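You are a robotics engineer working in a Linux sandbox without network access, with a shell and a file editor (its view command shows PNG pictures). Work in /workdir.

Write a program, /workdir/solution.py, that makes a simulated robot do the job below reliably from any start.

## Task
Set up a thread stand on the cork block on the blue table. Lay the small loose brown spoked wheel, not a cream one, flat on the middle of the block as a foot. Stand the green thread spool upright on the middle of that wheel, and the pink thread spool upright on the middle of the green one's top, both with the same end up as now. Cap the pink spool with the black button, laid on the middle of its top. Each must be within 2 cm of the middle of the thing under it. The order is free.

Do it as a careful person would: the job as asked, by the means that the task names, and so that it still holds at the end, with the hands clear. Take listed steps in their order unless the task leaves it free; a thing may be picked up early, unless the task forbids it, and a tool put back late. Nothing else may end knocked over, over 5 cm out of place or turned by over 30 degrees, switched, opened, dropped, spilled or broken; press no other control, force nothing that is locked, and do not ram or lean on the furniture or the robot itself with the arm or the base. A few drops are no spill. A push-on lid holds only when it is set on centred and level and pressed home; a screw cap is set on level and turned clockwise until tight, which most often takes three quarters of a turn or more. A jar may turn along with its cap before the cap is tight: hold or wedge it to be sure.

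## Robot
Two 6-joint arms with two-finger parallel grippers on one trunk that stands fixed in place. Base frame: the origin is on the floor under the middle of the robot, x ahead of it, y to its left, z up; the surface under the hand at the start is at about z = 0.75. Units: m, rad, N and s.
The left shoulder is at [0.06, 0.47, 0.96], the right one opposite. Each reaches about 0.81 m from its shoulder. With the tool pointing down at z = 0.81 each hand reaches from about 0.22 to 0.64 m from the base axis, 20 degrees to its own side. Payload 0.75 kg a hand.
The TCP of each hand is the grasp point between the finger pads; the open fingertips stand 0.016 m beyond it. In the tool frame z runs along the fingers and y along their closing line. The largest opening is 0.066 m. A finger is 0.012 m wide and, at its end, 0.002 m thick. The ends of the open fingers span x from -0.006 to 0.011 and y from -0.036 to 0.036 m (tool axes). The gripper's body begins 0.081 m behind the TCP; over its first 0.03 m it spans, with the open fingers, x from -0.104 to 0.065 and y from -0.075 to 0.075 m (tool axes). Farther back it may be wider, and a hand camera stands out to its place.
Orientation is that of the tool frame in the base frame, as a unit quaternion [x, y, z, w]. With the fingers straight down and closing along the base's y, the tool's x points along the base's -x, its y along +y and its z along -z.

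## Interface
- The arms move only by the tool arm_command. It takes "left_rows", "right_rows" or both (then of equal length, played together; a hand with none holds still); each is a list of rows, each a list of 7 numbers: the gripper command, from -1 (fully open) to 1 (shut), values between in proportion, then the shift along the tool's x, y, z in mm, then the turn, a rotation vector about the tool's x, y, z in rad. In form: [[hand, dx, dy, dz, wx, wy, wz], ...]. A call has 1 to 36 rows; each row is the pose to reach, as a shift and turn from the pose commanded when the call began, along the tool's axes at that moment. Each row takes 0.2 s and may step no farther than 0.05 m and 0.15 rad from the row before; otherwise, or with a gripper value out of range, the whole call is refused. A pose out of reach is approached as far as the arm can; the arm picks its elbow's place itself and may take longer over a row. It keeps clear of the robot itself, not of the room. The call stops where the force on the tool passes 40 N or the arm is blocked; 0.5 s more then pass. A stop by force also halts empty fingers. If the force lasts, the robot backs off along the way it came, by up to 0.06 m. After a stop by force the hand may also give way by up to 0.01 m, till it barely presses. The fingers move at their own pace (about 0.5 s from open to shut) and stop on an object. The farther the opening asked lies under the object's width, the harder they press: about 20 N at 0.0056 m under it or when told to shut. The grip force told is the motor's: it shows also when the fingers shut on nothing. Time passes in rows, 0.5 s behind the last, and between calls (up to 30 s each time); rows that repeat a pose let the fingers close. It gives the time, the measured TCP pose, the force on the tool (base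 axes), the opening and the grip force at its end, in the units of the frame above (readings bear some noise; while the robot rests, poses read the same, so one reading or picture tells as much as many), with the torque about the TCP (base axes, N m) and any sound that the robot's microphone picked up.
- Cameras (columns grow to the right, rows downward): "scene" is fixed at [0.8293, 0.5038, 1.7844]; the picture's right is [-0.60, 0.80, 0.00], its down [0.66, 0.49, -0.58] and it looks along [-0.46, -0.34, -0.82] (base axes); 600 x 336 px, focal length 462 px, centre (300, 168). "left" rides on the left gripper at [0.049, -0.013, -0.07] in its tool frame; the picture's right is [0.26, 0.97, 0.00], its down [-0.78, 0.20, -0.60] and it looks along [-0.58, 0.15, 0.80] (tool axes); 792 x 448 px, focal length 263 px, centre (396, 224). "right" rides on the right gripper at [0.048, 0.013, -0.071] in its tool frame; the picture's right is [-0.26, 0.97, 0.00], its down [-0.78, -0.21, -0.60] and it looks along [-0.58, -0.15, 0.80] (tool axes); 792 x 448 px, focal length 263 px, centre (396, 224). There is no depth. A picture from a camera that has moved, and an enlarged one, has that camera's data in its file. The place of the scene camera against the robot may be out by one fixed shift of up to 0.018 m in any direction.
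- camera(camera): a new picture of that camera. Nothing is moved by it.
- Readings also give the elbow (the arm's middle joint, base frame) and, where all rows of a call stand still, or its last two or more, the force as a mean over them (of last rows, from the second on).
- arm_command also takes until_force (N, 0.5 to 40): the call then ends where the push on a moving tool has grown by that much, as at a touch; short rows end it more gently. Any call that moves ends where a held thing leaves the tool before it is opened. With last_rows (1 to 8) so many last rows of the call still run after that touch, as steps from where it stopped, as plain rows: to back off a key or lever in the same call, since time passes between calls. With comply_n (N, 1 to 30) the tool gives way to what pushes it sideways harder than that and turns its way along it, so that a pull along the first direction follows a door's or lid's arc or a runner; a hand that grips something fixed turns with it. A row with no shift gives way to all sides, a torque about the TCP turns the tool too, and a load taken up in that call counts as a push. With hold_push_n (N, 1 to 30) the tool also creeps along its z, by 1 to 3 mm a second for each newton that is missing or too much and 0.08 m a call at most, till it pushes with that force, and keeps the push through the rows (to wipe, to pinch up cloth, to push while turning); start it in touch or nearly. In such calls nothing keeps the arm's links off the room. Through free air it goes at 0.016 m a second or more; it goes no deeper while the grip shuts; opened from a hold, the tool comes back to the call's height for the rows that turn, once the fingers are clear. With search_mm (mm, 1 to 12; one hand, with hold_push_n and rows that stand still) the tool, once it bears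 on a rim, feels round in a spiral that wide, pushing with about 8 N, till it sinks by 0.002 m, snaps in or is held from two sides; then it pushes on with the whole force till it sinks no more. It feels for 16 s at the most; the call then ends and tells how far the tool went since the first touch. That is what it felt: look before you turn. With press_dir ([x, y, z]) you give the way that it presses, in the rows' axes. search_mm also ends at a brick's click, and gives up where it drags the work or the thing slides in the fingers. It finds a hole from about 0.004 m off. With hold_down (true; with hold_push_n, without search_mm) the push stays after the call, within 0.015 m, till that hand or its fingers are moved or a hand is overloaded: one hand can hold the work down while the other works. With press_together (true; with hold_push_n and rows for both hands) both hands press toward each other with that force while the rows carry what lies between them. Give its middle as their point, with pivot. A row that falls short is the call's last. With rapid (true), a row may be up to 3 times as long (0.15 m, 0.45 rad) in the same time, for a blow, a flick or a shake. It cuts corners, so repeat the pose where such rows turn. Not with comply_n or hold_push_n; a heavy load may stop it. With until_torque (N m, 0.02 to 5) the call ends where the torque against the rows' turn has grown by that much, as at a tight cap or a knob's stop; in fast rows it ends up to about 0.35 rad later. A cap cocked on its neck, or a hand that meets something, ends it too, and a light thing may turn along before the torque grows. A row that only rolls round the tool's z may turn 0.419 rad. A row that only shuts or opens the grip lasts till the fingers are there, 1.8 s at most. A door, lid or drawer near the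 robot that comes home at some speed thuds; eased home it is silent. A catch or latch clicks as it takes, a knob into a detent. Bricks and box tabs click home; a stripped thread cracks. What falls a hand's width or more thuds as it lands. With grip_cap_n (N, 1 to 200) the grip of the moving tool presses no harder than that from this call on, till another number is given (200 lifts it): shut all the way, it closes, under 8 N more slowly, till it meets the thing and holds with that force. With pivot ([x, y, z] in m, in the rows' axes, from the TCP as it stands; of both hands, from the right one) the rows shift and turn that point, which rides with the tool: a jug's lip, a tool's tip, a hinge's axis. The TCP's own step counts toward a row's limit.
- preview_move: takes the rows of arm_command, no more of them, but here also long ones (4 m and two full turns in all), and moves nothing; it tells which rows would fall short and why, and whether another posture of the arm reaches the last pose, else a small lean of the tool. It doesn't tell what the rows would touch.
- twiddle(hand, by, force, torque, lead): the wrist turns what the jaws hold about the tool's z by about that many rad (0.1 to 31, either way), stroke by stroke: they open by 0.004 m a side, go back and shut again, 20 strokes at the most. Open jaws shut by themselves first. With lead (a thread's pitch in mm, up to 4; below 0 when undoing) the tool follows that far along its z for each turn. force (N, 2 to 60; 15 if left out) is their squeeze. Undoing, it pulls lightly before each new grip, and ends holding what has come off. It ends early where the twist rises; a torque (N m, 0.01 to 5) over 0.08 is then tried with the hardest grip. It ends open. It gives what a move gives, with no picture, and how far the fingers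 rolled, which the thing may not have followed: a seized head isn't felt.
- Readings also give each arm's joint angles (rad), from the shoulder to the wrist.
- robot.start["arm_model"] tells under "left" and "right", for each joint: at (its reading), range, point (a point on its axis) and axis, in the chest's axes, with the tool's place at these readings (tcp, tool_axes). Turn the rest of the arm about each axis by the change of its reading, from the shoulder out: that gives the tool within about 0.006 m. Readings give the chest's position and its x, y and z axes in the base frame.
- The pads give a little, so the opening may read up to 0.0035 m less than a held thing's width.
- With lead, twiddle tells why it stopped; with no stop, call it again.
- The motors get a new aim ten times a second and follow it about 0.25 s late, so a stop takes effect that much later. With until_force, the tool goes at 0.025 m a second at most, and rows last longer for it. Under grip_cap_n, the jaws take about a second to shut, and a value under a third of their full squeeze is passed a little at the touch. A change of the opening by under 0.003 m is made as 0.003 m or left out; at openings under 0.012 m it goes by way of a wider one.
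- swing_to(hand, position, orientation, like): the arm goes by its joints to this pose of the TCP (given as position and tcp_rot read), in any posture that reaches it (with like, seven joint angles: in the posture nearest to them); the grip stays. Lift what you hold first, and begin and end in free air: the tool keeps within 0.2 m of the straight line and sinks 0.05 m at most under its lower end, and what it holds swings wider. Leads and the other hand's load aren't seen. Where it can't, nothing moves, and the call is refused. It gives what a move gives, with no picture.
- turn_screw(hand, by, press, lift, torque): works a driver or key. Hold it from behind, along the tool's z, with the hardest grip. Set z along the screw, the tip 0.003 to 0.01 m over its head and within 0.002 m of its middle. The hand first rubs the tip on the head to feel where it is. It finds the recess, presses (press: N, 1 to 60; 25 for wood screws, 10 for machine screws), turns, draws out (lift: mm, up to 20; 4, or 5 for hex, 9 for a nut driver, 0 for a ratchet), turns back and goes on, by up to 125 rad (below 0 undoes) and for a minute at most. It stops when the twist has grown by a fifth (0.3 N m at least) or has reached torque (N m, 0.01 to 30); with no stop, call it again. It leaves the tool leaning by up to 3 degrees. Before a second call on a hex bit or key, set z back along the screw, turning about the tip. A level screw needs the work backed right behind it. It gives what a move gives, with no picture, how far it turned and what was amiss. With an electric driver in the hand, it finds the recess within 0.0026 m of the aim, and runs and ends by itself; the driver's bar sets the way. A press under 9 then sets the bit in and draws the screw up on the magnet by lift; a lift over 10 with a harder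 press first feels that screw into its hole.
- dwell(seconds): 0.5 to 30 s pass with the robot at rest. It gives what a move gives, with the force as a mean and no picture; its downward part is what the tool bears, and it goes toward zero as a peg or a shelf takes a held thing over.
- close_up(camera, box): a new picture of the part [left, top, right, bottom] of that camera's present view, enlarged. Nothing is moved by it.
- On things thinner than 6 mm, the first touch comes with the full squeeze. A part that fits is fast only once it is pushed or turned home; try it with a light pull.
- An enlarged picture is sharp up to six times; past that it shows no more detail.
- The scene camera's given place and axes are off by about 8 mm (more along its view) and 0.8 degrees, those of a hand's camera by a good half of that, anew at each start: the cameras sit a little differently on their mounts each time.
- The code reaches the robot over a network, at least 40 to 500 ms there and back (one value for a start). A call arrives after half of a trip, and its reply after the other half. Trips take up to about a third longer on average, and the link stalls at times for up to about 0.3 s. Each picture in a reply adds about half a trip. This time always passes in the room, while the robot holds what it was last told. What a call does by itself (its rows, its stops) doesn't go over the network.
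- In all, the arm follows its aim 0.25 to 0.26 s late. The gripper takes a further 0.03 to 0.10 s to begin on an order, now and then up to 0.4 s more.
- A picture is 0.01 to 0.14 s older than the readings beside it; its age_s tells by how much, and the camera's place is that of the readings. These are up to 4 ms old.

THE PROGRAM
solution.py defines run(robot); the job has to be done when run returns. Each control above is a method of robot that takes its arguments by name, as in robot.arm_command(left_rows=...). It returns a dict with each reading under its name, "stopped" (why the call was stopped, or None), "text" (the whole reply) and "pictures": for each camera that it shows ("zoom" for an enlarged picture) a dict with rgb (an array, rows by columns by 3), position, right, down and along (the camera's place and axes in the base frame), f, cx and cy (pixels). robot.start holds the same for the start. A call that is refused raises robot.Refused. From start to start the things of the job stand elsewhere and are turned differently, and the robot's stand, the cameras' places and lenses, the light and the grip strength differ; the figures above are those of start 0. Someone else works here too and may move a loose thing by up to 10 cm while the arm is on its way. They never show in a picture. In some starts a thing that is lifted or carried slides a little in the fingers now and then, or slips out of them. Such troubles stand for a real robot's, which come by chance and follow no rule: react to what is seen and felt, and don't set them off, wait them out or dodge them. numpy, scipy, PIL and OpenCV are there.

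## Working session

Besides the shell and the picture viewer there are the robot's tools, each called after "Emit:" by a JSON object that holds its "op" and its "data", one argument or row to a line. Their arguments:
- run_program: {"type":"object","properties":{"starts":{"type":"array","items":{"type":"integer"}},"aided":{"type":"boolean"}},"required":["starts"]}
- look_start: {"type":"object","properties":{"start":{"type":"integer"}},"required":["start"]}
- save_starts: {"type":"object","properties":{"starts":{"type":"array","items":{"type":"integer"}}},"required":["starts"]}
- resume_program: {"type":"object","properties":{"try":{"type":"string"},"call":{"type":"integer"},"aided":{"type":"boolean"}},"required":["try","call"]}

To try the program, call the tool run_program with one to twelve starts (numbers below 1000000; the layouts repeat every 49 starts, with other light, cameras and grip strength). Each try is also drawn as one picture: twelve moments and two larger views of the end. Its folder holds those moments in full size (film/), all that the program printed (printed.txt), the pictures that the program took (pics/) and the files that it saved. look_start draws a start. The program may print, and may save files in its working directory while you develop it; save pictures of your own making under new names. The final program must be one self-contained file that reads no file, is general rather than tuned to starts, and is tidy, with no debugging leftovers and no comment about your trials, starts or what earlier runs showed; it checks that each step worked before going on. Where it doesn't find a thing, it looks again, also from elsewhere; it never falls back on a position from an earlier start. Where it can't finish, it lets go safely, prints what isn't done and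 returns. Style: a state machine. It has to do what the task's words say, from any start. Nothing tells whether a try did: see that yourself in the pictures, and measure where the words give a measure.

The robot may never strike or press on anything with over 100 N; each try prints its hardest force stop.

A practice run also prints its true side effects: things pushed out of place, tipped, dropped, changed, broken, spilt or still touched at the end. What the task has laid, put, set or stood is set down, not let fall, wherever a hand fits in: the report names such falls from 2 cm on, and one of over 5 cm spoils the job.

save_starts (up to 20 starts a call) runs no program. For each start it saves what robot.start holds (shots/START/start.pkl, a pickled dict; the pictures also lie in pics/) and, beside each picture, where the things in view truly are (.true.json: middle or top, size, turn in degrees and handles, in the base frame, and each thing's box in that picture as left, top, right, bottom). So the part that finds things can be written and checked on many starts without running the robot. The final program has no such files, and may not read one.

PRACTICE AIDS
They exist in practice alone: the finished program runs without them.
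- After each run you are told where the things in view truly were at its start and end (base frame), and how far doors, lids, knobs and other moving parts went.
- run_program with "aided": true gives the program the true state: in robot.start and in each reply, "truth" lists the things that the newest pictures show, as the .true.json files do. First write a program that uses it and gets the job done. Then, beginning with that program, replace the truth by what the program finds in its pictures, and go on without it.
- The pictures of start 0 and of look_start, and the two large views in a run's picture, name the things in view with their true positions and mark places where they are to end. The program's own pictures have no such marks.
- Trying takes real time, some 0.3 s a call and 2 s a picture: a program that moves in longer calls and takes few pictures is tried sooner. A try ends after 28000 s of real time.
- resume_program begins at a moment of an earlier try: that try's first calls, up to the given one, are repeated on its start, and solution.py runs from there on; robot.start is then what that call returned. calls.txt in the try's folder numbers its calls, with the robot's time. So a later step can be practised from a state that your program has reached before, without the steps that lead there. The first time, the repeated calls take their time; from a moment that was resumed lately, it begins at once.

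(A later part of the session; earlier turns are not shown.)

```bash
cd /workdir && cat src/c_vision.py
```

```text
# ----------------------------------------------------------------------------- vision

def above(value, limit, softness):
    return 0.5 + 0.5 * np.tanh((value - limit) / (2 * softness))


def likeness(rgb, colour):
    """How well each pixel matches a named colour, from 0 to 1."""
    r, g, b = np.moveaxis(np.asarray(rgb, np.float32) + 8, -1, 0)
    red, blue, light = np.log(r / g), np.log(b / g), (r + g + b) / 3
    if colour == "blue":
        return above(blue - red, 0.5, 0.08) * above(blue, 0.1, 0.04) * above(-red, 0.2, 0.05)
    if colour == "green":
        return above(-red, 0.3, 0.06) * above(-blue, -0.03, 0.04)
    if colour == "pink":
        return above(red, 0.18, 0.04) * above(-red, -0.9, 0.06) * above(blue, 0.0, 0.04)
    if colour == "tan":
        warm = above(red - blue, 0.2, 0.05) * above(-red, -0.7, 0.06) * above(-blue, 0.02, 0.03)
        return np.maximum(warm, above(r, 250, 3) * above(g, 235, 5))
    if colour == "brown":
        return (above(red - blue, 0.4, 0.05) * above(red, 0.15, 0.03) * above(-red, -0.8, 0.06)
                * above(-blue, 0.0, 0.06))
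    grey = (above(-np.abs(red + 0.05), -0.25, 0.04) * above(-np.abs(blue - 0.08), -0.27, 0.04))
    if colour == "white":
        return grey * above(light, 70, 8) * above(-red, -0.15, 0.03)
    if colour == "black":
        return grey * above(-light, -115, 10)
    return grey


class View:
    """A picture and the pose of its camera. blind marks pixels that the hand covers."""

    def __init__(self, picture, pose):
        self.rgb = np.asarray(picture["rgb"])
        self.f = picture["f"]
        self.centre = np.array([picture["cx"], picture["cy"]])
        self.size = np.array(self.rgb.shape[1::-1])
        self.pose = pose
        self.blind = np.zeros(self.rgb.shape[:2], np.uint8)
        self.maps = {}

    @cached_property
    def smooth(self):
        return cv2.GaussianBlur(self.rgb.astype(np.float32), (0, 0), 0.7)

    def project(self, points):
        local = (np.asarray(points) - self.pose.p) @ self.pose.R
        return local[..., :2] / np.maximum(local[..., 2:], 1e-3) * self.f + self.centre

    def scale(self, point):
        """Pixels per metre at a point."""
        return self.f / max((point - self.pose.p) @ self.pose.R[:, 2], 0.02)

    def cover(self, points, margin=0.0):
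        hull = cv2.convexHull(np.clip(self.project(points), -9000, 9000).astype(np.int32))
        cv2.fillConvexPoly(self.blind, hull, 1)
        cv2.polylines(self.blind, [hull], True, 1, max(1, int(2 * margin)))

    def cover_fingers(self, tool, opening):
        for side in (-1, 1):
            shape = [finger_section(side, opening, rise) for rise in (0, 25 * MM, 60 * MM)]
            self.cover(tool.apply(np.vstack(shape)), 0.6 * MM * self.scale(tool.p))
            bulge = [finger_section(side, opening + grow, rise) * [1.4, 1, 1]
                     for grow in (0, 22 * MM) for rise in (34 * MM, 62 * MM)]
            self.cover(tool.apply(np.vstack(bulge)))

    def lookup(self, image, pixels):
        """Values of an image at pixels, and whether these are in sight."""
        index = np.clip(pixels, 0, self.size - 1).astype(int)
        inside = np.all((pixels >= 0) & (pixels < self.size), axis=-1)
        at = index[..., 1], index[..., 0]
        return image[at], inside & (self.blind[at] == 0)

    def sees(self, pixels):
        return self.lookup(self.blind, pixels)[1]

    def colour_map(self, colour, scale):
        """Likeness of every pixel; scale (pixels per metre) sets the size of specks and holes."""
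        if colour not in self.maps:
            light = np.log(self.smooth[..., 0] + 8)
            if colour == "speckled":
                grain = max(0.6, 0.4 * MM * scale)
                detail = (cv2.GaussianBlur(light, (0, 0), grain)
                          - cv2.GaussianBlur(light, (0, 0), 3 * grain))
                rough = cv2.GaussianBlur(np.minimum(np.abs(detail), 0.04), (0, 0), 4 * grain)
                self.maps[colour] = above(rough, 0.009, 0.002)
            elif colour == "hollow":
                plug = np.ones((2 * int(6 * MM * scale) + 1,) * 2, np.uint8)
                depth = cv2.morphologyEx(light, cv2.MORPH_BLACKHAT, plug)
                self.maps[colour] = above(depth, 0.35, 0.08)
            else:
                self.maps[colour] = likeness(self.smooth, colour)
        return self.maps[colour]


def camera_pose(picture):
    axes = np.column_stack([picture["right"], picture["down"], picture["along"]])
    return Pose(np.array(picture["position"], float), Rotation.from_matrix(axes).as_matrix())


def match(view, kind, places, yaws):
    """How well the colours agree with the thing standing at each of these places."""
    cos, sin = np.cos(yaws)[:, None], np.sin(yaws)[:, None]
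    scale = view.scale(places.mean(axis=0))
    score = np.ones(len(places))
    for colour, wanted, points in kind.patches:
        x, y, z = points.T
        offsets = np.stack([cos * x - sin * y, sin * x + cos * y, z + 0 * cos], axis=-1)
        values, seen = view.lookup(view.colour_map(colour, scale),
                                   view.project(places[:, None] + offsets))
        values = values if wanted else 1 - values
        share = np.where(seen, values, 0.4 if wanted else 0.7).mean(axis=1)
        score *= share if wanted else 0.25 + 0.75 * share
        score *= (not wanted) | (seen.mean(axis=1) > 0.25)
    return score


def search(view, kind, middle, reach, count=3):
    """The likeliest (score, pose) pairs of a thing on the level of middle, within reach of it."""
    step = (7 if kind is BLOCK else 2) * MM
    axes = [np.arange(-r, r + step / 2, step) for r in np.broadcast_to(reach, 2)]
    places = middle + np.stack(np.meshgrid(*axes, [0.0]), axis=-1).reshape(-1, 3)
    colour = kind.patches[0][0]
    near_colour = cv2.dilate(view.colour_map(colour, 1.0), np.ones((3, 3)))
    probes = view.project(places[:, None] + kind.patches[0][2][::3])
    values, seen = view.lookup(near_colour, probes)
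    places = places[(values * seen).mean(axis=1) > 0.25]
    if not len(places):
        return []
    if kind is BLOCK:
        turns = np.arange(0, np.pi, np.pi / 18)
        yaws, places = np.tile(turns, len(places)), np.repeat(places, len(turns), axis=0)
    else:
        yaws = np.arctan2(*(view.pose.p - places)[:, 1::-1].T)
    scores = np.concatenate([match(view, kind, places[i:i + 4000], yaws[i:i + 4000])
                             for i in range(0, len(places), 4000)])
    found = []
    while len(found) < count and scores.max() > 0.12:
        best = scores.argmax()
        found.append((float(scores[best]), Pose(places[best], turn(yaws[best] * UP))))
        scores[np.linalg.norm(places - places[best], axis=1) < 0.7 * kind.size] = 0
    return found


def outline(view, kind, pose, spacing):
    """Visible outline of a thing: its own-frame points, normals in the picture, part numbers."""
    points, normals, owners = [], [], []
    hidden = np.zeros_like(view.blind)
    for number, part in enumerate(kind.parts):
        pixels = np.clip(view.project(pose.apply(part.points)), -9000, 9000)
        order = cv2.convexHull(pixels.astype(np.float32), returnPoints=False)[:, 0]
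        order = np.append(order, order[0])
        sides = np.diff(pixels[order], axis=0)
        along = np.append(0, np.cumsum(np.linalg.norm(sides, axis=1)))
        stops = np.arange(spacing / 2, along[-1], spacing)
        side = np.searchsorted(along, stops) - 1
        normal = unit(sides[side] @ [[0, -1], [1, 0]])
        own = np.column_stack([np.interp(stops, along, c) for c in part.points[order].T])
        covered, seen = view.lookup(hidden, view.project(pose.apply(own)))
        keep = seen & (part.hole | (covered == 0))
        points.append(own[keep])
        normals.append(-normal[keep] if part.hole else normal[keep])
        owners.append(np.full(keep.sum(), number))
        if not part.hole:
            polygon = pixels[order].astype(np.int32)
            cv2.fillConvexPoly(hidden, polygon, 1)
            cv2.polylines(hidden, [polygon], True, 1, max(3, int(spacing)))
    return np.vstack(points), np.vstack(normals), np.concatenate(owners)


def profiles(view, pixels, normals, reach):
    """Colours along the normals, at every half pixel."""
    steps = np.arange(-np.ceil(reach), np.ceil(reach) + 0.25, 0.5)
    at = (pixels[:, None] + steps[:, None] * normals[:, None] - 0.5).astype(np.float32)
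    return steps, cv2.remap(view.smooth, at[..., 0], at[..., 1], cv2.INTER_LINEAR,
                            borderMode=cv2.BORDER_REPLICATE)


def peaks(steps, strength, weight):
    """Where each profile's weighted strength peaks, refined between samples, and the index."""
    rows = np.arange(len(strength))
    summit = np.zeros(strength.shape, bool)
    summit[:, 1:-1] = ((strength[:, 1:-1] >= strength[:, :-2])
                       & (strength[:, 1:-1] >= strength[:, 2:]))
    best = np.clip((strength * weight * summit).argmax(axis=1), 1, strength.shape[1] - 2)
    a, b, c = (strength[rows, best + k] for k in (-1, 0, 1))
    offset = np.clip(0.5 * (a - c) / np.minimum(a - 2 * b + c, -1e-6), -1, 1)
    return steps[best] + 0.5 * offset, (rows, best)


def colour_borders(view, pixels, normals, colours, reach, depth):
    """Offsets along the normals at which each colour ends, and how clearly it does.

    The wheel is hardly browner than cork and the button mirrors the table, so their
    borders are taken where red falls and where blue rises.
    """
    steps, rgb = profiles(view, pixels, normals, reach + depth)
    k = int(2 * depth)
    change = rgb[:, k + 2:2 - k] - rgb[:, k - 2:-k - 2]
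    if colours[0] == "brown":
        strength, fitting = -change[..., 0], likeness(rgb[:, :-2 * k], "brown")
    elif colours[0] == "black":
        blue = rgb[..., 2] + 8
        strength, fitting = change[..., 2], above(blue[:, 2 * k:] / blue[:, :-2 * k], 1.2, 0.1)
    else:
        like = np.zeros(rgb.shape[:2], np.float32)
        for colour in set(colours):
            like[colours == colour] = likeness(rgb[colours == colour], colour)
        strength = np.linalg.norm(change, axis=-1)
        fitting = like[:, :-2 * k] * (1 - 0.8 * like[:, 2 * k:])
    steps = steps[k:-k]
    offsets, at = peaks(steps, strength, (0.03 + fitting) * np.exp(-0.5 * (steps / reach) ** 2))
    return offsets, np.clip(strength[at] / 20, 0, 1) * fitting[at]


def align(view, pose, prior, slack, points, normals, targets, weights, tolerance):
    """Move a pose so that its points meet the edges; slack is how far it may leave the prior."""
    for _ in range(5):
        arms = points @ pose.R.T
        local = (pose.p + arms - view.pose.p) @ view.pose.R
        errors = np.sum((view.project(pose.p + arms) - targets) * normals, axis=1)
        inward = -np.sum(normals * local[:, :2], axis=1) / local[:, 2]
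        pull = np.column_stack([normals, inward]) * (view.f / local[:, 2:]) @ view.pose.R.T
        jacobian = np.hstack([pull, np.cross(arms, pull)])
        trust = weights / (1 + (errors / tolerance) ** 2) ** 2 / (3 * tolerance) ** 2
        drift = np.append(pose.p - prior.p, turn_of(pose.R @ prior.R.T))
        information = jacobian.T @ (trust[:, None] * jacobian) + np.diag(1 / slack ** 2)
        step = np.linalg.solve(information, -jacobian.T @ (trust * errors) - drift / slack ** 2)
        pose = Pose(pose.p + step[:3], turn(step[3:]) @ pose.R)
    return pose, np.abs(errors) < 1.5 * tolerance, np.linalg.inv(information)


def spoke_angle(view, pose):
    """The turn about its axis that brings the wheel model's holes onto the seen ones."""
    points = ring(SPOKE_PITCH, WHEEL.height, 72)
    red, seen = view.lookup(view.smooth[..., 0], view.project(pose.apply(points)))
    face = view.lookup(view.smooth[..., 0], view.project(pose.apply(WHEEL.patches[0][2])))[0]
    odd = np.abs(red - np.median(face))
    wave = np.sum((odd - odd.mean()) * seen * np.exp(6j * np.arctan2(points[:, 1], points[:, 0])))
    return np.angle(-wave) / 6


@dataclass(frozen=True, eq=False)
class Fit:
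    pose: Pose
    quality: float
    doubt: np.ndarray


def fit(view, kind, guess, height_slack=15 * MM, tilt_slack=0.06, reach=4 * MM):
    """Fit a thing's outline to the picture. quality is the share of it that was found."""
    slack = np.array([0.05, 0.05, height_slack, tilt_slack, tilt_slack, 0.3])
    scale = view.scale(kind.top(guess))
    colours = np.array([part.colour for part in kind.parts])
    finest = max(1.5, (0.7 if kind is BLOCK else 0.3) * MM * scale)
    pose = guess
    for stage, window in enumerate(np.geomspace(max(reach * scale, finest), finest, 7)):
        if kind is WHEEL and stage < 4:
            spin = turn(spoke_angle(view, pose) * pose.R[:, 2])
            pose, guess = Pose(pose.p, spin @ pose.R), Pose(guess.p, spin @ guess.R)
        points, normals, owners = outline(view, kind, pose, max(1.5, 0.04 * kind.size * scale))
        if len(points) < 20:
            return Fit(pose, 0.0, np.diag(slack ** 2))
        pixels = view.project(pose.apply(points))
        offsets, clear = colour_borders(view, pixels, normals, colours[owners], window + 0.5,
                                        max(2.0, 0.9 * MM * scale))
        if kind is WHEEL and stage == 0:
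            clear[owners > 1] = 0
        targets = pixels + offsets[:, None] * normals
        pose, close, doubt = align(view, pose, guess, slack, points, normals, targets, clear,
                                    0.45 * window)
    return Fit(pose, float(np.mean(close & (clear > 0.15))), doubt)


def locate(view, kind, near, reach, **slack):
    """The best fit of a thing that rests at about the height of near, within reach, or None."""
    best, merit = None, 0.2
    for score, guess in search(view, kind, near, reach):
        if score > merit:
            seen = fit(view, kind, guess, reach=(8 if kind is BLOCK else 4) * MM, **slack)
            believable = abs(seen.pose.p[2] - near[2]) < 30 * MM and seen.pose.tilt < 0.3
            if believable and seen.quality > 0.55 and score * seen.quality > merit:
                best, merit = seen, score * seen.quality
    return best


def fit_fingertips(view, opening):
    """The tool's pose in the frame of the view, from the outline of the two fingertips."""
    points, normals = [], []
    for side in (-1, 1):
        end = finger_section(side, opening, 0)
        chain = [finger_section(side, opening, 18 * MM)[0], *end[:3],
                 finger_section(side, opening, 22 * MM)[2]]
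        for a, b, count in zip(chain, chain[1:], (16, 2, 12, 16)):
            points.append(a + np.linspace(0.15, 0.85, count)[:, None] * (b - a))
            direction = unit(view.project(b) - view.project(a))
            normals.append(np.tile(side * direction @ [[0, 1], [-1, 0]], (count, 1)))
    points, normals = np.vstack(points), np.vstack(normals)
    scale = view.scale(TIP_Z * UP)
    light = cv2.GaussianBlur(view.smooth[..., 2], (0, 0), 0.5 * MM * scale)
    across, along = np.arange(-13, 13.1, 0.6) * MM, np.arange(-12, 12.1, 2) * MM
    best, pose = -1.0, None
    for depth in along:
        shifts = np.stack(np.meshgrid(across, across, [depth]), -1).reshape(-1, 3) @ view.pose.R.T
        pixels, gap = view.project(points + shifts[:, None]), 0.7 * MM * scale * normals
        contrast = view.lookup(light, pixels + gap)[0] - view.lookup(light, pixels - gap)[0]
        scores = np.tanh(contrast / 40).mean(axis=1)
        if scores.max() > best:
            best, pose = scores.max(), Pose(shifts[scores.argmax()])
    slack = np.array([0.03, 0.03, 0.03, 0.006, 0.006, 0.006])
    for window in np.array([1.5, 1.0, 0.6, 0.4, 0.3]) * MM * scale:
        pixels = view.project(pose.apply(points))
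        steps, rgb = profiles(view, pixels, normals, window + 2)
        strength = rgb[:, 4:, 2] - rgb[:, :-4, 2]
        offsets, at = peaks(steps[2:-2], strength, 1.0)
        clear = np.clip(strength[at] / 20, 0, 1) * view.sees(pixels)
        pose, close, doubt = align(view, pose, Pose(np.zeros(3)), slack, points, normals,
                                    pixels + offsets[:, None] * normals, clear, 0.3 * window)
    return Fit(pose, float(np.mean(close & (clear > 0.3))), doubt)
```

```bash
cd /workdir && cat src/d_arm.py
```

```text
# ----------------------------------------------------------------------------- the arms

class Trouble(Exception):
    """A step did not work out; the state machine recovers and tries again."""


JOINTS = [0, 1, 3, 4, 5, 6]
FAST, SLOW = 22 * MM, 4 * MM


def facing(heading, lean=0.0):
    """Tool axes: closing line level, fingers leaning from straight down toward the heading."""
    return turn(heading * UP) @ turn([0, -lean, 0]) @ np.diag([-1.0, 1.0, -1.0])


def between(a, b, share):
    return Pose(a.p + share * (b.p - a.p), turn(share * turn_of(b.R @ a.R.T)) @ a.R)


class Chain:
    """The kinematics of one arm."""

    def __init__(self, start, hand):
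        model = start["arm_model"][hand]
        chest = Pose(np.array(start["chest position"]), np.array(start["chest axes"]).T)
        self.zero = np.array(model["at"])[JOINTS]
        self.limits = np.array(model["range"])[JOINTS].T
        self.points = chest.apply(np.array(model["point"])[JOINTS])
        self.axes = unit(np.array(model["axis"])[JOINTS] @ chest.R.T)
        axes = Rotation.from_matrix(np.array(model["tool_axes"]).T).as_matrix()
        self.tool = chest @ Pose(np.array(model["tcp"]), axes)
        self.shoulder = self.points[1]
        self.wrist = self.tool.inverse().apply(self.points[4])

    def forward(self, joints):
        """The tool's pose and the Jacobian."""
        link, axes, points = Pose(np.zeros(3)), [], []
        turns = turn(self.axes * (joints - self.zero)[:, None])
        for axis, point, rotation in zip(self.axes, self.points, turns):
            axes.append(link.R @ axis)
            points.append(link.apply(point))
            link = link @ Pose(point - rotation @ point, rotation)
        tool = link @ self.tool
        return tool, np.hstack([np.cross(axes, tool.p - np.array(points)), axes]).T

    def seed(self, goal):
        """Joint angles of the usual elbow-up posture, turned to face the goal."""
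        def azimuth(vector):
            return np.arctan2(vector[1], vector[0])
        joints = np.array([0.0, 0.6, 1.0, 0.0, 1.3, 0.0])
        swing = azimuth(goal.apply(self.wrist) - self.shoulder)
        joints[0] = swing * np.sign(self.axes[0, 2])
        spin = (azimuth(-goal.R[:, 0]) - swing + np.pi) % (2 * np.pi) - np.pi
        joints[5] = spin * np.sign(self.axes[5, 2])
        return joints

    def solve(self, goal, joints, margin=0.0):
        """The joint angles near these that reach the goal, or None."""
        for _ in range(30):
            tool, jacobian = self.forward(joints)
            error = np.append(goal.p - tool.p, turn_of(goal.R @ tool.R.T))
            if np.abs(error).max() < 1e-5:
                room = np.minimum(joints - self.limits[0], self.limits[1] - joints)
                return joints if room.min() >= margin else None
            step = np.linalg.solve(jacobian.T @ jacobian + 1e-6 * np.eye(6), jacobian.T @ error)
            joints = joints + step * min(1.0, 0.4 / np.abs(step).max())
        return None


class Friction:
    """How far each joint's command must lead it: a sag plus or minus a dead band, learnt on the way."""

    def __init__(self):
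        self.band = np.array([[0, 3], [-11, 18], [2, 9], [0, 3], [-4, 5], [0, 3]]) * 1e-3
        self.size = np.array([1.5, 6, 4, 1.5, 2, 1.5]) * 1e-3
        self.doubt = self.size[:, None, None] ** 2 * np.eye(2)

    def lead(self, sense):
        return self.band[:, 0] + sense * self.band[:, 1]

    def forget(self, share):
        self.doubt += share * self.size[:, None, None] ** 2 * np.diag([1.0, 0.6])

    def learn(self, sense, lead):
        for j in np.flatnonzero(sense):
            row = np.array([1.0, sense[j]])
            gain = self.doubt[j] @ row / (row @ self.doubt[j] @ row + (0.3 * self.size[j]) ** 2)
            self.band[j] += gain * (lead[j] - row @ self.band[j])
            self.doubt[j] -= np.outer(gain, row @ self.doubt[j])
        self.band[:, 1] = np.maximum(self.band[:, 1], 1e-3)


class Arm:
    """One arm with its hand and camera.

    The readings miss the hand's true direction by some degrees. skew is the estimate of
    that error; pose and all goals include it.
    """

    def __init__(self, robot, hand):
        self.robot, self.hand = robot, hand
        self.chain = Chain(robot.start, hand)
        self.friction = Friction()
        self.read(robot.start)
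        self.command = self.reading
        self.grip = -1.0
        self.parked = False
        self.skew = np.eye(3)
        self.skew_doubt = 0.06 ** 2 * np.eye(3)
        self.mount = self.reading.inverse() @ camera_pose(robot.start["pictures"][hand])

    @property
    def pose(self):
        return Pose(self.reading.p, self.skew @ self.reading.R)

    def read(self, reply):
        axes = Rotation.from_quat(reply[f"{self.hand}_tcp_rot"]).as_matrix()
        self.reading = Pose(np.array(reply[f"{self.hand}_position"]), axes)
        self.opening = reply[f"{self.hand}_opening"]
        joints = np.array(reply[f"{self.hand}_joint angles"])[JOINTS]
        refined = self.chain.solve(self.reading, joints)
        self.joints = joints if refined is None else refined

    def play(self, poses):
        """Command these poses one after the other, with more between them where need be."""
        dense, last = [], self.command
        for pose in poses:
            size = max(np.linalg.norm(pose.p - last.p) / 0.045,
                       np.linalg.norm(turn_of(pose.R @ last.R.T)) / 0.14)
            count = int(size) + 1
            dense += [between(last, pose, (i + 1) / count) for i in range(count)]
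            last = pose
        for part in np.array_split(np.array(dense), (len(dense) + 35) // 36):
            steps = [self.command.inverse() @ pose for pose in part]
            rows = [[self.grip, *(step.p / MM).tolist(), *turn_of(step.R).tolist()] for step in steps]
            reply = self.robot.arm_command(**{f"{self.hand}_rows": rows})
            self.read(reply)
            self.command = part[-1]
            if reply["stopped"]:
                self.command = self.reading
                self.friction.forget(4.0)
                raise Trouble(f"the {self.hand} arm was stopped: {reply['stopped']}")

    def path(self, goal, pace):
        """Joint angles along the straight way to a goal, slow at both ends."""
        goal = Pose(goal.p, self.skew.T @ goal.R)
        length = max(np.linalg.norm(goal.p - self.reading.p),
                     0.2 * np.linalg.norm(turn_of(goal.R @ self.reading.R.T)))
        count = int(1.4 * length / pace) + 2
        path = [self.joints]
        for share in np.sin(np.pi / 2 * np.arange(1, count + 1) / count) ** 2:
            path.append(self.chain.solve(between(self.reading, goal, share), path[-1], 0.015))
            if path[-1] is None:
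                raise Trouble(f"the {self.hand} arm cannot reach {np.round(goal.p, 3)}")
        return np.array(path), length

    def move(self, goal, pace=FAST, touch=False):
        """Go straight to a goal, leading each joint by its friction, and slacken there."""
        path, length = self.path(goal, pace)
        self.parked = False
        senses = np.sign(np.diff(path, axis=0)) * (np.ptp(path, axis=0) > 8e-4)
        aims = [path[0] + self.friction.lead(0.7 * senses[0])]
        aims += [joints + self.friction.lead(sense) for joints, sense in zip(path[1:], senses)]
        aims += [aims[-1], aims[-1], path[-1] + self.friction.lead(0.0)]
        self.play([self.chain.forward(aim)[0] for aim in aims])
        self.friction.forget(0.02 + 4 * length)
        self.skew_doubt += (0.1 * length) ** 2 * np.eye(3)
        if not touch:
            self.friction.learn(senses[-1], aims[-2] - self.joints)

    def feel_down(self, depth):
        """Lower the hand in small steps until it sinks no more. True if that came within depth."""
        start, misses = self.pose, 0
        while misses < 2 and start.p[2] - self.pose.p[2] < depth:
            before = self.pose.p[2]
            self.move(start.shifted((before - start.p[2] - 3.5 * MM) * UP), SLOW, touch=True)
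            misses = misses + 1 if before - self.pose.p[2] < 1.2 * MM else 0
        return misses == 2

    def rise_to(self, height):
        """Lift the fingertips straight up to at least this height."""
        lack = height - self.pose.apply(TIP_Z * UP)[2]
        if lack > 5 * MM:
            self.move(self.pose.shifted(lack * UP))

    def park(self):
        if not self.parked:
            self.move(Pose(np.array([0.3, self.chain.shoulder[1], 1.02]), facing(0.0)))
            self.parked = True

    def bearing(self, point):
        return float(np.arctan2(*(point - self.chain.shoulder)[1::-1]))

    def stretch(self, tool):
        """How far the wrist is from the shoulder with the tool at this pose."""
        wrist = tool.apply(self.chain.wrist)
        return float(np.linalg.norm(wrist - self.chain.shoulder))

    def reaches(self, tool):
        """Whether the arm takes this pose with its joints clear of their ends and its wrist bent."""
        joints = self.chain.solve(tool, self.chain.seed(tool), 0.06)
        return joints is not None and joints[4] > 0.25 and abs(joints[3]) < 1.3

    def set_opening(self, opening):
        self.grip = float(np.clip(1 - 2 * opening / FULL_OPENING, -1, 1))
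        self.play([self.command] * 4)

    def view(self):
        return self.framed(self.robot.camera(camera=self.hand)["pictures"][self.hand])

    def close_up(self, point, span):
        """An enlarged view that is about span metres high around a point."""
        plain = View(self.robot.start["pictures"][self.hand], self.pose @ self.mount)
        half = plain.size / 2 * np.clip(span * plain.scale(point) / plain.size[1], 0.25, 1.0)
        middle = np.clip(plain.project(point), half, plain.size - half)
        box = np.append(middle - half, middle + half).tolist()
        return self.framed(self.robot.close_up(camera=self.hand, box=box)["pictures"]["zoom"])

    def framed(self, picture):
        view = View(picture, self.pose @ self.mount)
        view.cover_fingers(self.pose, self.opening)
        return view

    def calibrate(self, picture):
        """Correct the camera's place on the hand by the open fingertips in a picture of it."""
        tips = fit_fingertips(View(picture, self.mount), self.opening)
        if tips.quality > 0.6:
            self.mount = tips.pose.inverse() @ self.mount
        return tips.quality > 0.6


class Track:
    """Where a resting thing is for one arm. A Kalman filter that also refines the arm's skew."""

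    def __init__(self, arm, pose):
        self.arm, self.pose, self.seen_from = arm, pose, arm.reading.p
        self.doubt = np.diag([0.05] * 3 + [0.0] * 3) ** 2
        self.doubt[3:, 3:] = arm.skew_doubt

    def update(self, seen):
        arm = self.arm
        travel = np.linalg.norm(arm.reading.p - self.seen_from)
        self.doubt += np.diag([0.025 * travel + 0.2 * MM] * 3 + [0.1 * travel] * 3) ** 2
        rows = np.zeros((5, 6))
        rows[:3, :3] = np.eye(3)
        rows[:3, 3:] = np.cross(np.eye(3), seen.pose.p - arm.reading.p)
        rows[3:, 3:5] = -np.eye(2)
        tilt = turn_of(turn_onto(UP, seen.pose.R[:, 2]))
        surprise = np.append(seen.pose.p - self.pose.p, tilt[:2])
        noise = seen.doubt[:5, :5] + np.diag([0.3 * MM] * 3 + [0.008] * 2) ** 2
        gain = self.doubt @ rows.T @ np.linalg.inv(rows @ self.doubt @ rows.T + noise)
        change = gain @ surprise
        self.doubt -= gain @ rows @ self.doubt
        self.pose = Pose(self.pose.p + change[:3], turn_onto(seen.pose.R[:, 2], UP) @ seen.pose.R)
        self.seen_from = arm.reading.p
        arm.skew = turn(change[3:]) @ arm.skew
        arm.skew_doubt = self.doubt[3:, 3:].copy()
```

```bash
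cd /workdir && cat src/e_plan.py src/f_task.py
```

```text
# ----------------------------------------------------------------------------- planning

LEANS = np.radians([0, 8, 15, 21, 27, 33, 38, -10, -20])
SWIVELS = np.radians(np.arange(-120, 121, 15))
HOVER = 0.11


def jaw_for(kind):
    return 2 * kind.radius + 14 * MM


def grip_pose(kind, place, axes):
    """The tool's pose for gripping a thing that rests at a place.

    A spool is taken by its thread, above its middle. For a thin thing the lowest corner
    of the fingertips goes down to the surface, just short of the thing's middle.
    """
    if not kind.thin:
        return Pose(place + 29 * MM * UP - axes @ [2.5 * MM, 0, TIP_Z - 5 * MM], axes)
    lean = np.arcsin(-axes[2, 0])
    side = np.clip(lean / 0.05, -1, 1)
    corner = axes @ [TIP_X + side * TIP_HALF_WIDTH, 0, TIP_Z]
    short = side * np.interp(abs(lean), [0.0, 0.25, 0.52], [5 * MM, 4 * MM, 1.5 * MM])
    return Pose(place + short * unit(axes[:, 0] * [1, 1, 0]) - corner, axes)


def backed_off(tool, distance):
    return tool.shifted(-distance * tool.R[:, 2])


def hovering(tool, height):
    """The tool, drawn back along the fingers until their tips are at a height."""
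    return backed_off(tool, (tool.apply(TIP_Z * UP)[2] - height) / tool.R[2, 2])


@dataclass(frozen=True, eq=False)
class Stance:
    """The tool's axes for taking or setting down a thing, and how awkward they are."""
    cost: float
    axes: np.ndarray


def clutter(view, kind, place, axes):
    """The share of the fingers' way to a thing that the view shows as anything but bare table."""
    reach = (kind.radius / MM + 4, kind.radius / MM + 13)
    spots = np.array([[x, side * y, 0] for x in (-7, 0, 7) for side in (-1, 1)
                      for y in np.linspace(*reach, 4)]) * MM
    level = np.array([unit(axes[:, 0] * [1, 1, 0]), axes[:, 1], UP])
    blue, seen = view.lookup(view.colour_map("blue", 1.0), view.project(place + spots @ level))
    return float(np.mean((1 - blue) * seen))


def best_stance(arm, kind, place, lean, obstacles, ceiling, view=None):
    """The least awkward stance at this lean that is in reach and clear of the obstacles, or None.

    obstacles are (kind, pose, how well that pose is known).
    """
    hand = hand_points(jaw_for(kind))
    hand = np.vstack([hand - back * UP for back in (0, 30 * MM, 70 * MM)])
    near = [(other, pose, doubt) for other, pose, doubt in obstacles
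            if other.top(pose)[2] > place[2] + 2 * MM and other.distance(pose, place) < 0.2]
    options = []
    for swivel in SWIVELS:
        axes = facing(arm.bearing(place) + swivel, lean)
        tool = grip_pose(kind, place, axes)
        stretch = arm.stretch(tool)
        if stretch > 0.592:
            continue
        points = tool.apply(hand)
        room = min([other.distance(pose, points).min() - doubt for other, pose, doubt in near],
                   default=1.0)
        if room < 0:
            continue
        cost = (0.5 * swivel ** 2 + (max(0.0, stretch - 0.53) / 0.035) ** 2
                + (max(0.0, 12 * MM - room) / (5 * MM)) ** 2)
        if view is not None:
            cost += 20 * clutter(view, kind, place, axes)
        options.append((cost, tool))
    for cost, tool in sorted(options, key=lambda option: option[0]):
        if arm.reaches(tool) and arm.reaches(hovering(tool, ceiling)):
            return Stance(cost, tool.R)
    return None


@dataclass(frozen=True, eq=False)
class Job:
    """One thing's move: onto the stand, or to a spot on the table if that is given."""
    cost: float
    kind: Kind
    arm: Arm
    take: np.ndarray
    leave: np.ndarray
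    spot: np.ndarray = None


# ----------------------------------------------------------------------------- the job

class State(Enum):
    PREPARE = auto()
    FIND = auto()
    INSPECT = auto()
    CHOOSE = auto()
    APPROACH = auto()
    GRIP = auto()
    CARRY = auto()
    SET_DOWN = auto()
    RELEASE = auto()
    RECOVER = auto()
    FINISH = auto()
    ENDED = auto()


WORK_MIDDLE = np.array([0.44, 0.05, TABLE_Z])
WORK_REACH = (0.28, 0.55)
LOOKOUTS = [(x, y) for x in (0.25, 0.38, 0.5) for y in (0.22, -0.2)]
MOST_TROUBLES = 14
OFF_CENTRE = {WHEEL: 11 * MM, GREEN: 8 * MM, PINK: 8 * MM, BUTTON: 8 * MM}


class Builder:
    """The state machine. Each state is a method that returns the next state."""

    def __init__(self, robot):
        self.robot = robot
        self.arms = [Arm(robot, "left"), Arm(robot, "right")]
        self.places = {}       # where each thing is thought to be
        self.seen_by = {}      # the arm whose camera saw it there
        self.last_seen = {}    # where a lost thing was
        self.level = 1         # how many things of STAND are thought to be in place
        self.inspector = None  # the arm that has checked the stand since it last changed
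        self.job = None
        self.track = None
        self.held = None       # the held thing's pose in the tool frame
        self.table = None      # the scene camera's view, for free spots
        self.troubles = 0

    def run(self):
        state = State.PREPARE
        while state is not State.ENDED:
            try:
                state = getattr(self, state.name.lower())()
            except (Trouble, self.robot.Refused) as trouble:
                print(f"{state.name}: {trouble}")
                self.troubles += 1
                if state is State.FINISH:
                    break
                state = State.RECOVER if self.troubles < MOST_TROUBLES else State.FINISH
        missing = [kind.name for kind in STAND[self.level:]]
        if missing or not self.inspector:
            print("Not done. Not known to be in place:", ", ".join(missing or ["the stand's top"]))
        else:
            print("The thread stand is built.")

    # ---- what is known

    def note(self, kind, pose, arm=None):
        self.places[kind], self.seen_by[kind] = pose, arm

    def lose(self, kind):
        if kind in self.places:
            self.last_seen[kind] = self.places.pop(kind).p

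    @property
    def support(self):
        return STAND[self.level - 1]

    @property
    def ceiling(self):
        """A height for the fingertips at which the hand clears everything."""
        tops = [kind.top(pose)[2] + 35 * MM for kind, pose in self.places.items()]
        return max([TABLE_Z + HOVER, *tops])

    def obstacles(self, arm, places, but):
        return [(DECK, DECK_POSE, 8 * MM)] + [
            (kind, pose, (3 if self.seen_by[kind] is arm else 6) * MM)
            for kind, pose in places.items() if kind is not but]

    def with_stand(self, level):
        """The places of all things once the stand has grown to this level."""
        places = dict(self.places)
        for below, kind in zip(STAND[self.level - 1:], STAND[self.level:level]):
            places[kind] = Pose(below.top(places[below]))
        return places

    def plan(self, kind, places, spot=None, arms=None, view=None):
        """The best job that moves a thing onto the one before it, or to a spot; or None."""
        below = STAND[STAND.index(kind) - 1]
        target = below.top(places[below]) if spot is None else spot
        jobs = []
        for arm in arms or self.arms:
            obstacles = self.obstacles(arm, places, kind)
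            for lean in LEANS:
                take = best_stance(arm, kind, places[kind].p, lean, obstacles, self.ceiling, view)
                leave = take and best_stance(arm, kind, target, lean, obstacles, target[2] + HOVER)
                if leave:
                    cost = take.cost + leave.cost + ((lean - 0.15) / (0.2 if kind.thin else 0.3)) ** 2
                    cost += 0.5 * (arm is not self.arm)
                    jobs.append(Job(cost, kind, arm, take.axes, leave.axes, spot))
        return min(jobs, key=lambda job: job.cost, default=None)

    def plan_aside(self, kind):
        """A job that moves a thing to a free spot from which it can go onto the stand."""
        future = self.with_stand(STAND.index(kind))
        bare = self.table.colour_map("blue", 1.0)
        spots = []
        for spot in lattice((280, 480), (-200, 350), (0, 0))[::14] + TABLE_Z * UP:
            around = spot + np.vstack([ring(r * MM, 0, 12) for r in (10, 25, 40)])
            blue, seen = self.table.lookup(bare, self.table.project(around))
            room = min(other.distance(pose, spot) for other, pose in future.items())
            if np.mean(blue * seen) > 0.93 and room > 50 * MM:
                spots.append((flat_distance(spot, self.places[kind].p) - 3 * min(room, 0.11), spot))
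        for _, spot in sorted(spots, key=lambda entry: entry[0])[:24:2]:
            job = self.plan(kind, self.places, spot)
            if job and self.plan(kind, {**future, kind: Pose(spot)}):
                return job
        return None

    # ---- moving and looking

    def use(self, arm):
        """Work with this arm from now on; the other one goes out of the way."""
        for other in self.arms:
            if other is not arm and not other.parked:
                other.rise_to(self.ceiling)
                other.park()
        self.arm = arm

    def travel(self, goal):
        self.arm.rise_to(self.ceiling)
        self.arm.move(goal)

    def masked(self, view):
        if self.held is not None:
            pose = self.arm.pose @ self.held
            view.cover(pose.apply(self.job.kind.hull), 1 * MM * view.scale(pose.p))
        return view

    def near_view(self, kind, pose):
        if kind is BLOCK:
            return self.masked(self.arm.view())
        return self.masked(self.arm.close_up(kind.middle(pose), 75 * MM))

    def spot_thing(self, view, kind, near, reach):
        """Find a thing in a hand's view and measure it in an enlarged one."""
        seen = locate(view, kind, near, reach)
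        if seen and kind is not BLOCK:
            seen = fit(self.near_view(kind, seen.pose), kind, seen.pose, reach=2 * MM)
        return seen if seen and seen.quality > 0.55 else None

    def follow(self, kind, **slack):
        """Look at the tracked thing again. It has to be about where it was."""
        guess = self.track.pose
        view = self.near_view(kind, guess)
        seen = fit(view, kind, guess, **slack)
        if seen.quality < 0.7:
            again = locate(view, kind, guess.p, 10 * MM, **slack)
            seen = again if again and again.quality > seen.quality else seen
        if seen.quality < 0.45 or np.linalg.norm(seen.pose.p - guess.p) > 14 * MM:
            raise Trouble(f"the {kind.name} is no longer where it was")
        self.track.update(seen)
        self.note(kind, self.track.pose, self.arm)

    def holding(self):
        width = 2 * self.job.kind.radius
        return self.arm.grip > 0.9 and width - 8 * MM < self.arm.opening < width + 3 * MM

    def check_hold(self):
        """Make sure that the thing is still in the fingers, and see how it sits there."""
        arm, kind = self.arm, self.job.kind
        if not self.holding():
            raise Trouble(f"the {kind.name} is not in the fingers")
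        guess = arm.pose @ self.held
        view = arm.close_up(kind.middle(guess), 75 * MM)
        slack = dict(height_slack=5 * MM, tilt_slack=0.02 if kind.thin else 0.15)
        seen = fit(view, kind, guess, **slack)
        if seen.quality < 0.7:
            seen = max(seen, fit(view, kind, guess, reach=9 * MM, **slack), key=lambda f: f.quality)
        if seen.quality > 0.6:
            self.held = arm.pose.inverse() @ seen.pose

    def over(self, point, gap):
        """The tool's pose that holds the thing upright, a gap above a point."""
        axes = turn_onto((self.job.leave @ self.held.R)[:, 2], UP) @ self.job.leave
        return Pose(point + gap * UP - axes @ self.held.p, axes)

    def scene_view(self):
        """The scene camera's picture, put together from nine enlarged ones."""
        plain = self.robot.start["pictures"]["scene"]
        height, width = np.array(plain["rgb"].shape[:2]) / 3
        rows = [[self.robot.close_up(camera="scene", box=[i * width, j * height,
                                                          (i + 1) * width, (j + 1) * height])
                 ["pictures"]["zoom"] for i in range(3)] for j in range(3)]
        rgb = np.vstack([np.hstack([tile["rgb"] for tile in row]) for row in rows])
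        return View({**rows[0][0], "rgb": rgb}, camera_pose(plain))

    def take_stock(self, view, arm=None):
        """Note the missing things that a view shows on the table or on the block."""
        for kind in STAND:
            seen = kind not in self.places and locate(view, kind, WORK_MIDDLE, WORK_REACH)
            if seen is None and kind is not BLOCK and BLOCK in self.places:
                seen = locate(view, kind, BLOCK.top(self.places[BLOCK]), 70 * MM)
            if seen:
                self.note(kind, Pose(seen.pose.p, turn_onto(seen.pose.R[:, 2], UP) @ seen.pose.R), arm)

    # ---- the states

    def prepare(self):
        self.table = self.scene_view()
        self.take_stock(self.table)
        for arm in self.arms:
            arm.calibrate(self.robot.start["pictures"][arm.hand])
            arm.rise_to(1.0)
            arm.park()
        return State.CHOOSE

    def find(self):
        """Look for a missing thing from one lookout after another, then with the scene camera."""
        kind = next(kind for kind in STAND if kind not in self.places)
        near = self.last_seen.get(kind, WORK_MIDDLE)
        for x, y in sorted(LOOKOUTS, key=lambda point: flat_distance(point, near)):
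            self.use(self.arms[y < 0])
            self.travel(Pose(np.array([x, y, 0.98]), facing(0.0)))
            self.take_stock(self.arm.view(), self.arm)
            if kind in self.places:
                return State.CHOOSE
        self.arm.park()
        self.take_stock(self.scene_view())
        if kind not in self.places:
            raise Trouble(f"the {kind.name} is nowhere to be seen")
        return State.CHOOSE

    def choose(self):
        """Pick the next job. A thing that the grown stand would shut in is moved away first."""
        if any(kind not in self.places for kind in STAND[:self.level + 1]):
            return State.FIND
        if self.level == len(STAND):
            return State.FINISH if self.inspector else State.INSPECT
        kind = STAND[self.level]
        job = self.plan(kind, self.places) or self.plan_aside(kind)
        if job is None and self.level > 2:
            job = self.plan_aside(self.support)
        if job is None:
            raise Trouble(f"neither hand can take the {kind.name}")
        if kind is PINK and BUTTON in self.places and not self.plan(BUTTON, self.with_stand(4)):
            job = self.plan_aside(BUTTON) or job
        self.job = job
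        self.use(job.arm)
        if job.spot is None and self.inspector is not job.arm:
            return State.INSPECT
        return State.APPROACH

    def inspect(self):
        """Look at the stand from above: how much of it is in place, and just where."""
        arm, block = self.arm, self.places[BLOCK]
        top = BLOCK.top(block)
        height = max(top[2] + 0.12, self.ceiling)
        for lean in (0.3, 0.42, 0.54, 0.66):
            axes = facing(arm.bearing(top), lean)
            goal = hovering(Pose(top + 8 * MM * axes[:, 0], axes), height)
            if arm.reaches(goal):
                break
        arm.grip = -1.0
        self.travel(goal)
        view = arm.view()
        seen = locate(view, BLOCK, block.p, 0.13)
        if seen is None:
            self.lose(BLOCK)
            raise Trouble("the cork block is not where it was")
        if flat_distance(seen.pose.p, block.p) > 30 * MM:
            self.note(BLOCK, Pose(seen.pose.p), arm)
            return State.INSPECT
        Track(arm, seen.pose).update(seen)
        view.pose = arm.pose @ arm.mount
        shift = fit(view, BLOCK, locate(view, BLOCK, seen.pose.p, 14 * MM).pose).pose
        self.note(BLOCK, Pose(shift.p, turn_onto(shift.R[:, 2], UP) @ shift.R), arm)
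        for kind in STAND[1:self.level]:
            self.note(kind, self.places[kind].shifted(shift.p - block.p), arm)
        while self.level > 1:
            kind, below = self.support, STAND[self.level - 2]
            base = below.top(self.places[below])
            seen = self.spot_thing(view, kind, base, 24 * MM)
            if seen and abs(seen.pose.p[2] - base[2]) < 10 * MM:
                self.note(kind, Pose(np.append(seen.pose.p[:2], base[2])), arm)
                off = flat_distance(seen.pose.p, base)
                print(f"The {kind.name} is {off / MM:.1f} mm off the middle of the {below.name}.")
                self.level -= off > OFF_CENTRE[kind] or seen.pose.tilt > 0.15
                break
            self.lose(kind)
            self.level -= 1
        self.inspector = arm
        return State.CHOOSE

    def approach(self):
        """Hover over the thing, find it anew, and settle on the stance for it."""
        arm, job, kind = self.arm, self.job, self.job.kind
        expected = self.places[kind].p
        arm.grip = -1.0
        self.travel(hovering(grip_pose(kind, expected, job.take), self.ceiling))
        view = arm.view()
        seen = self.spot_thing(view, kind, expected, 0.14)
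        if seen is None:
            self.lose(kind)
            raise Trouble(f"the {kind.name} is not where it was")
        if flat_distance(seen.pose.p, expected) > 35 * MM:
            self.note(kind, Pose(np.append(seen.pose.p[:2], expected[2])), arm)
            return State.CHOOSE
        self.track = Track(arm, seen.pose)
        self.track.update(seen)
        self.note(kind, self.track.pose, arm)
        view.pose = arm.pose @ arm.mount
        for other in STAND[self.level:]:
            pose = self.places.get(other)
            if other is not kind and pose and flat_distance(pose.p, expected) < 0.12:
                seen = locate(view, other, pose.p, 35 * MM)
                if seen:
                    self.note(other, Pose(np.append(seen.pose.p[:2], pose.p[2])), arm)
        view.cover(self.track.pose.apply(kind.hull))
        self.job = self.plan(kind, self.places, job.spot, [arm], view)
        if self.job is None:
            self.job = job
            raise Trouble(f"the {kind.name} is hard to get at")
        if np.linalg.norm(turn_of(self.job.take @ job.take.T)) > 0.05:
            arm.move(hovering(grip_pose(kind, self.track.pose.p, self.job.take), self.ceiling))
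            self.follow(kind)
        return State.GRIP

    def grip(self):
        """Come down along the fingers, looking on the way, then close and lift."""
        arm, kind = self.arm, self.job.kind

        def wanted():
            return grip_pose(kind, self.track.pose.p, self.job.take)

        arm.set_opening(jaw_for(kind))
        for back, pace in ((55, 12), (12 if kind.thin else 28, 8)):
            arm.move(backed_off(wanted(), back * MM), pace * MM)
            self.follow(kind, height_slack=8 * MM)
        for _ in range(4):
            arm.move(backed_off(wanted(), 3 * MM * kind.thin), SLOW)
            if kind.thin:
                self.follow(kind, height_slack=8 * MM)
                arm.move(wanted().shifted(-1.5 * MM * UP), SLOW, touch=True)
            self.follow(kind, height_slack=8 * MM)
            error = arm.pose.p - wanted().p
            if np.linalg.norm(error[:2]) < 2.5 * MM and error[2] < (0.6 if kind.thin else 3) * MM:
                break
        self.held = arm.pose.inverse() @ self.track.pose
        self.origin = self.track.pose.p
        self.level = min(self.level, STAND.index(kind))
        arm.set_opening(0.0)
        self.check_hold()
        arm.move(arm.pose.shifted(25 * MM * UP), 8 * MM)
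        self.check_hold()
        return State.CARRY

    def carry(self):
        arm, job = self.arm, self.job
        target = self.support.top(self.places[self.support]) if job.spot is None else job.spot
        tops = [kind.top(pose)[2] for kind, pose in self.places.items() if kind is not job.kind]
        height = max(target[2] + 10 * MM, *tops) + 25 * MM
        arm.move(arm.pose.shifted(max(height - (arm.pose @ self.held).p[2], 2 * MM) * UP))
        arm.move(self.over(target, height - target[2]))
        self.check_hold()
        return State.SET_DOWN

    def set_down(self):
        """Lower the thing onto its support by sight, or onto the table by touch."""
        arm, kind, support = self.arm, self.job.kind, self.support
        if self.job.spot is not None:
            arm.move(self.over(self.job.spot, 15 * MM), 8 * MM)
            if not arm.feel_down(40 * MM):
                raise Trouble("the table is not under the hand")
            return State.RELEASE
        self.track = Track(arm, self.places[support])
        self.track.doubt[:3, :3] = (4 * MM) ** 2 * np.eye(3)

        def top():
            return support.top(self.track.pose)

        slack = dict(height_slack=4 * MM, tilt_slack=0.03)
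        arm.move(self.over(top() - 15 * MM * unit(self.job.leave[:, 0] * [1, 1, 0]), 25 * MM), 8 * MM)
        self.follow(support, **slack)
        for gap in (10 * MM, 4 * MM):
            arm.move(self.over(top(), gap), SLOW)
            self.check_hold()
            self.follow(support, **slack)
        rest = 0.5 * MM if kind.thin else -0.3 * MM
        for _ in range(3):
            arm.move(self.over(top(), rest), SLOW, touch=True)
            if (arm.pose @ self.held).p[2] - top()[2] < rest + 1.2 * MM:
                break
        return State.RELEASE

    def release(self):
        arm, kind = self.arm, self.job.kind
        self.note(kind, Pose((arm.pose @ self.held).p), arm)
        self.held, self.inspector = None, None
        self.level += self.job.spot is None
        arm.set_opening(2 * kind.radius + 24 * MM)
        arm.move(backed_off(arm.pose, 45 * MM), 10 * MM)
        return State.INSPECT if self.job.spot is None else State.CHOOSE

    def recover(self):
        """Put back what is still in the hand; then draw back and see how things stand."""
        arm = self.arm
        if self.held is not None:
            if self.holding() and self.job.spot is not self.origin:
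                self.job = replace(self.job, leave=self.job.take, spot=self.origin)
                return State.CARRY
            self.lose(self.job.kind)
            self.held, self.inspector = None, None
        arm.set_opening(max(arm.opening, 45 * MM))
        arm.rise_to(self.ceiling)
        return State.CHOOSE

    def finish(self):
        self.arm.rise_to(self.ceiling)
        self.arm.park()
        return State.ENDED


def run(robot):
    Builder(robot).run()
```

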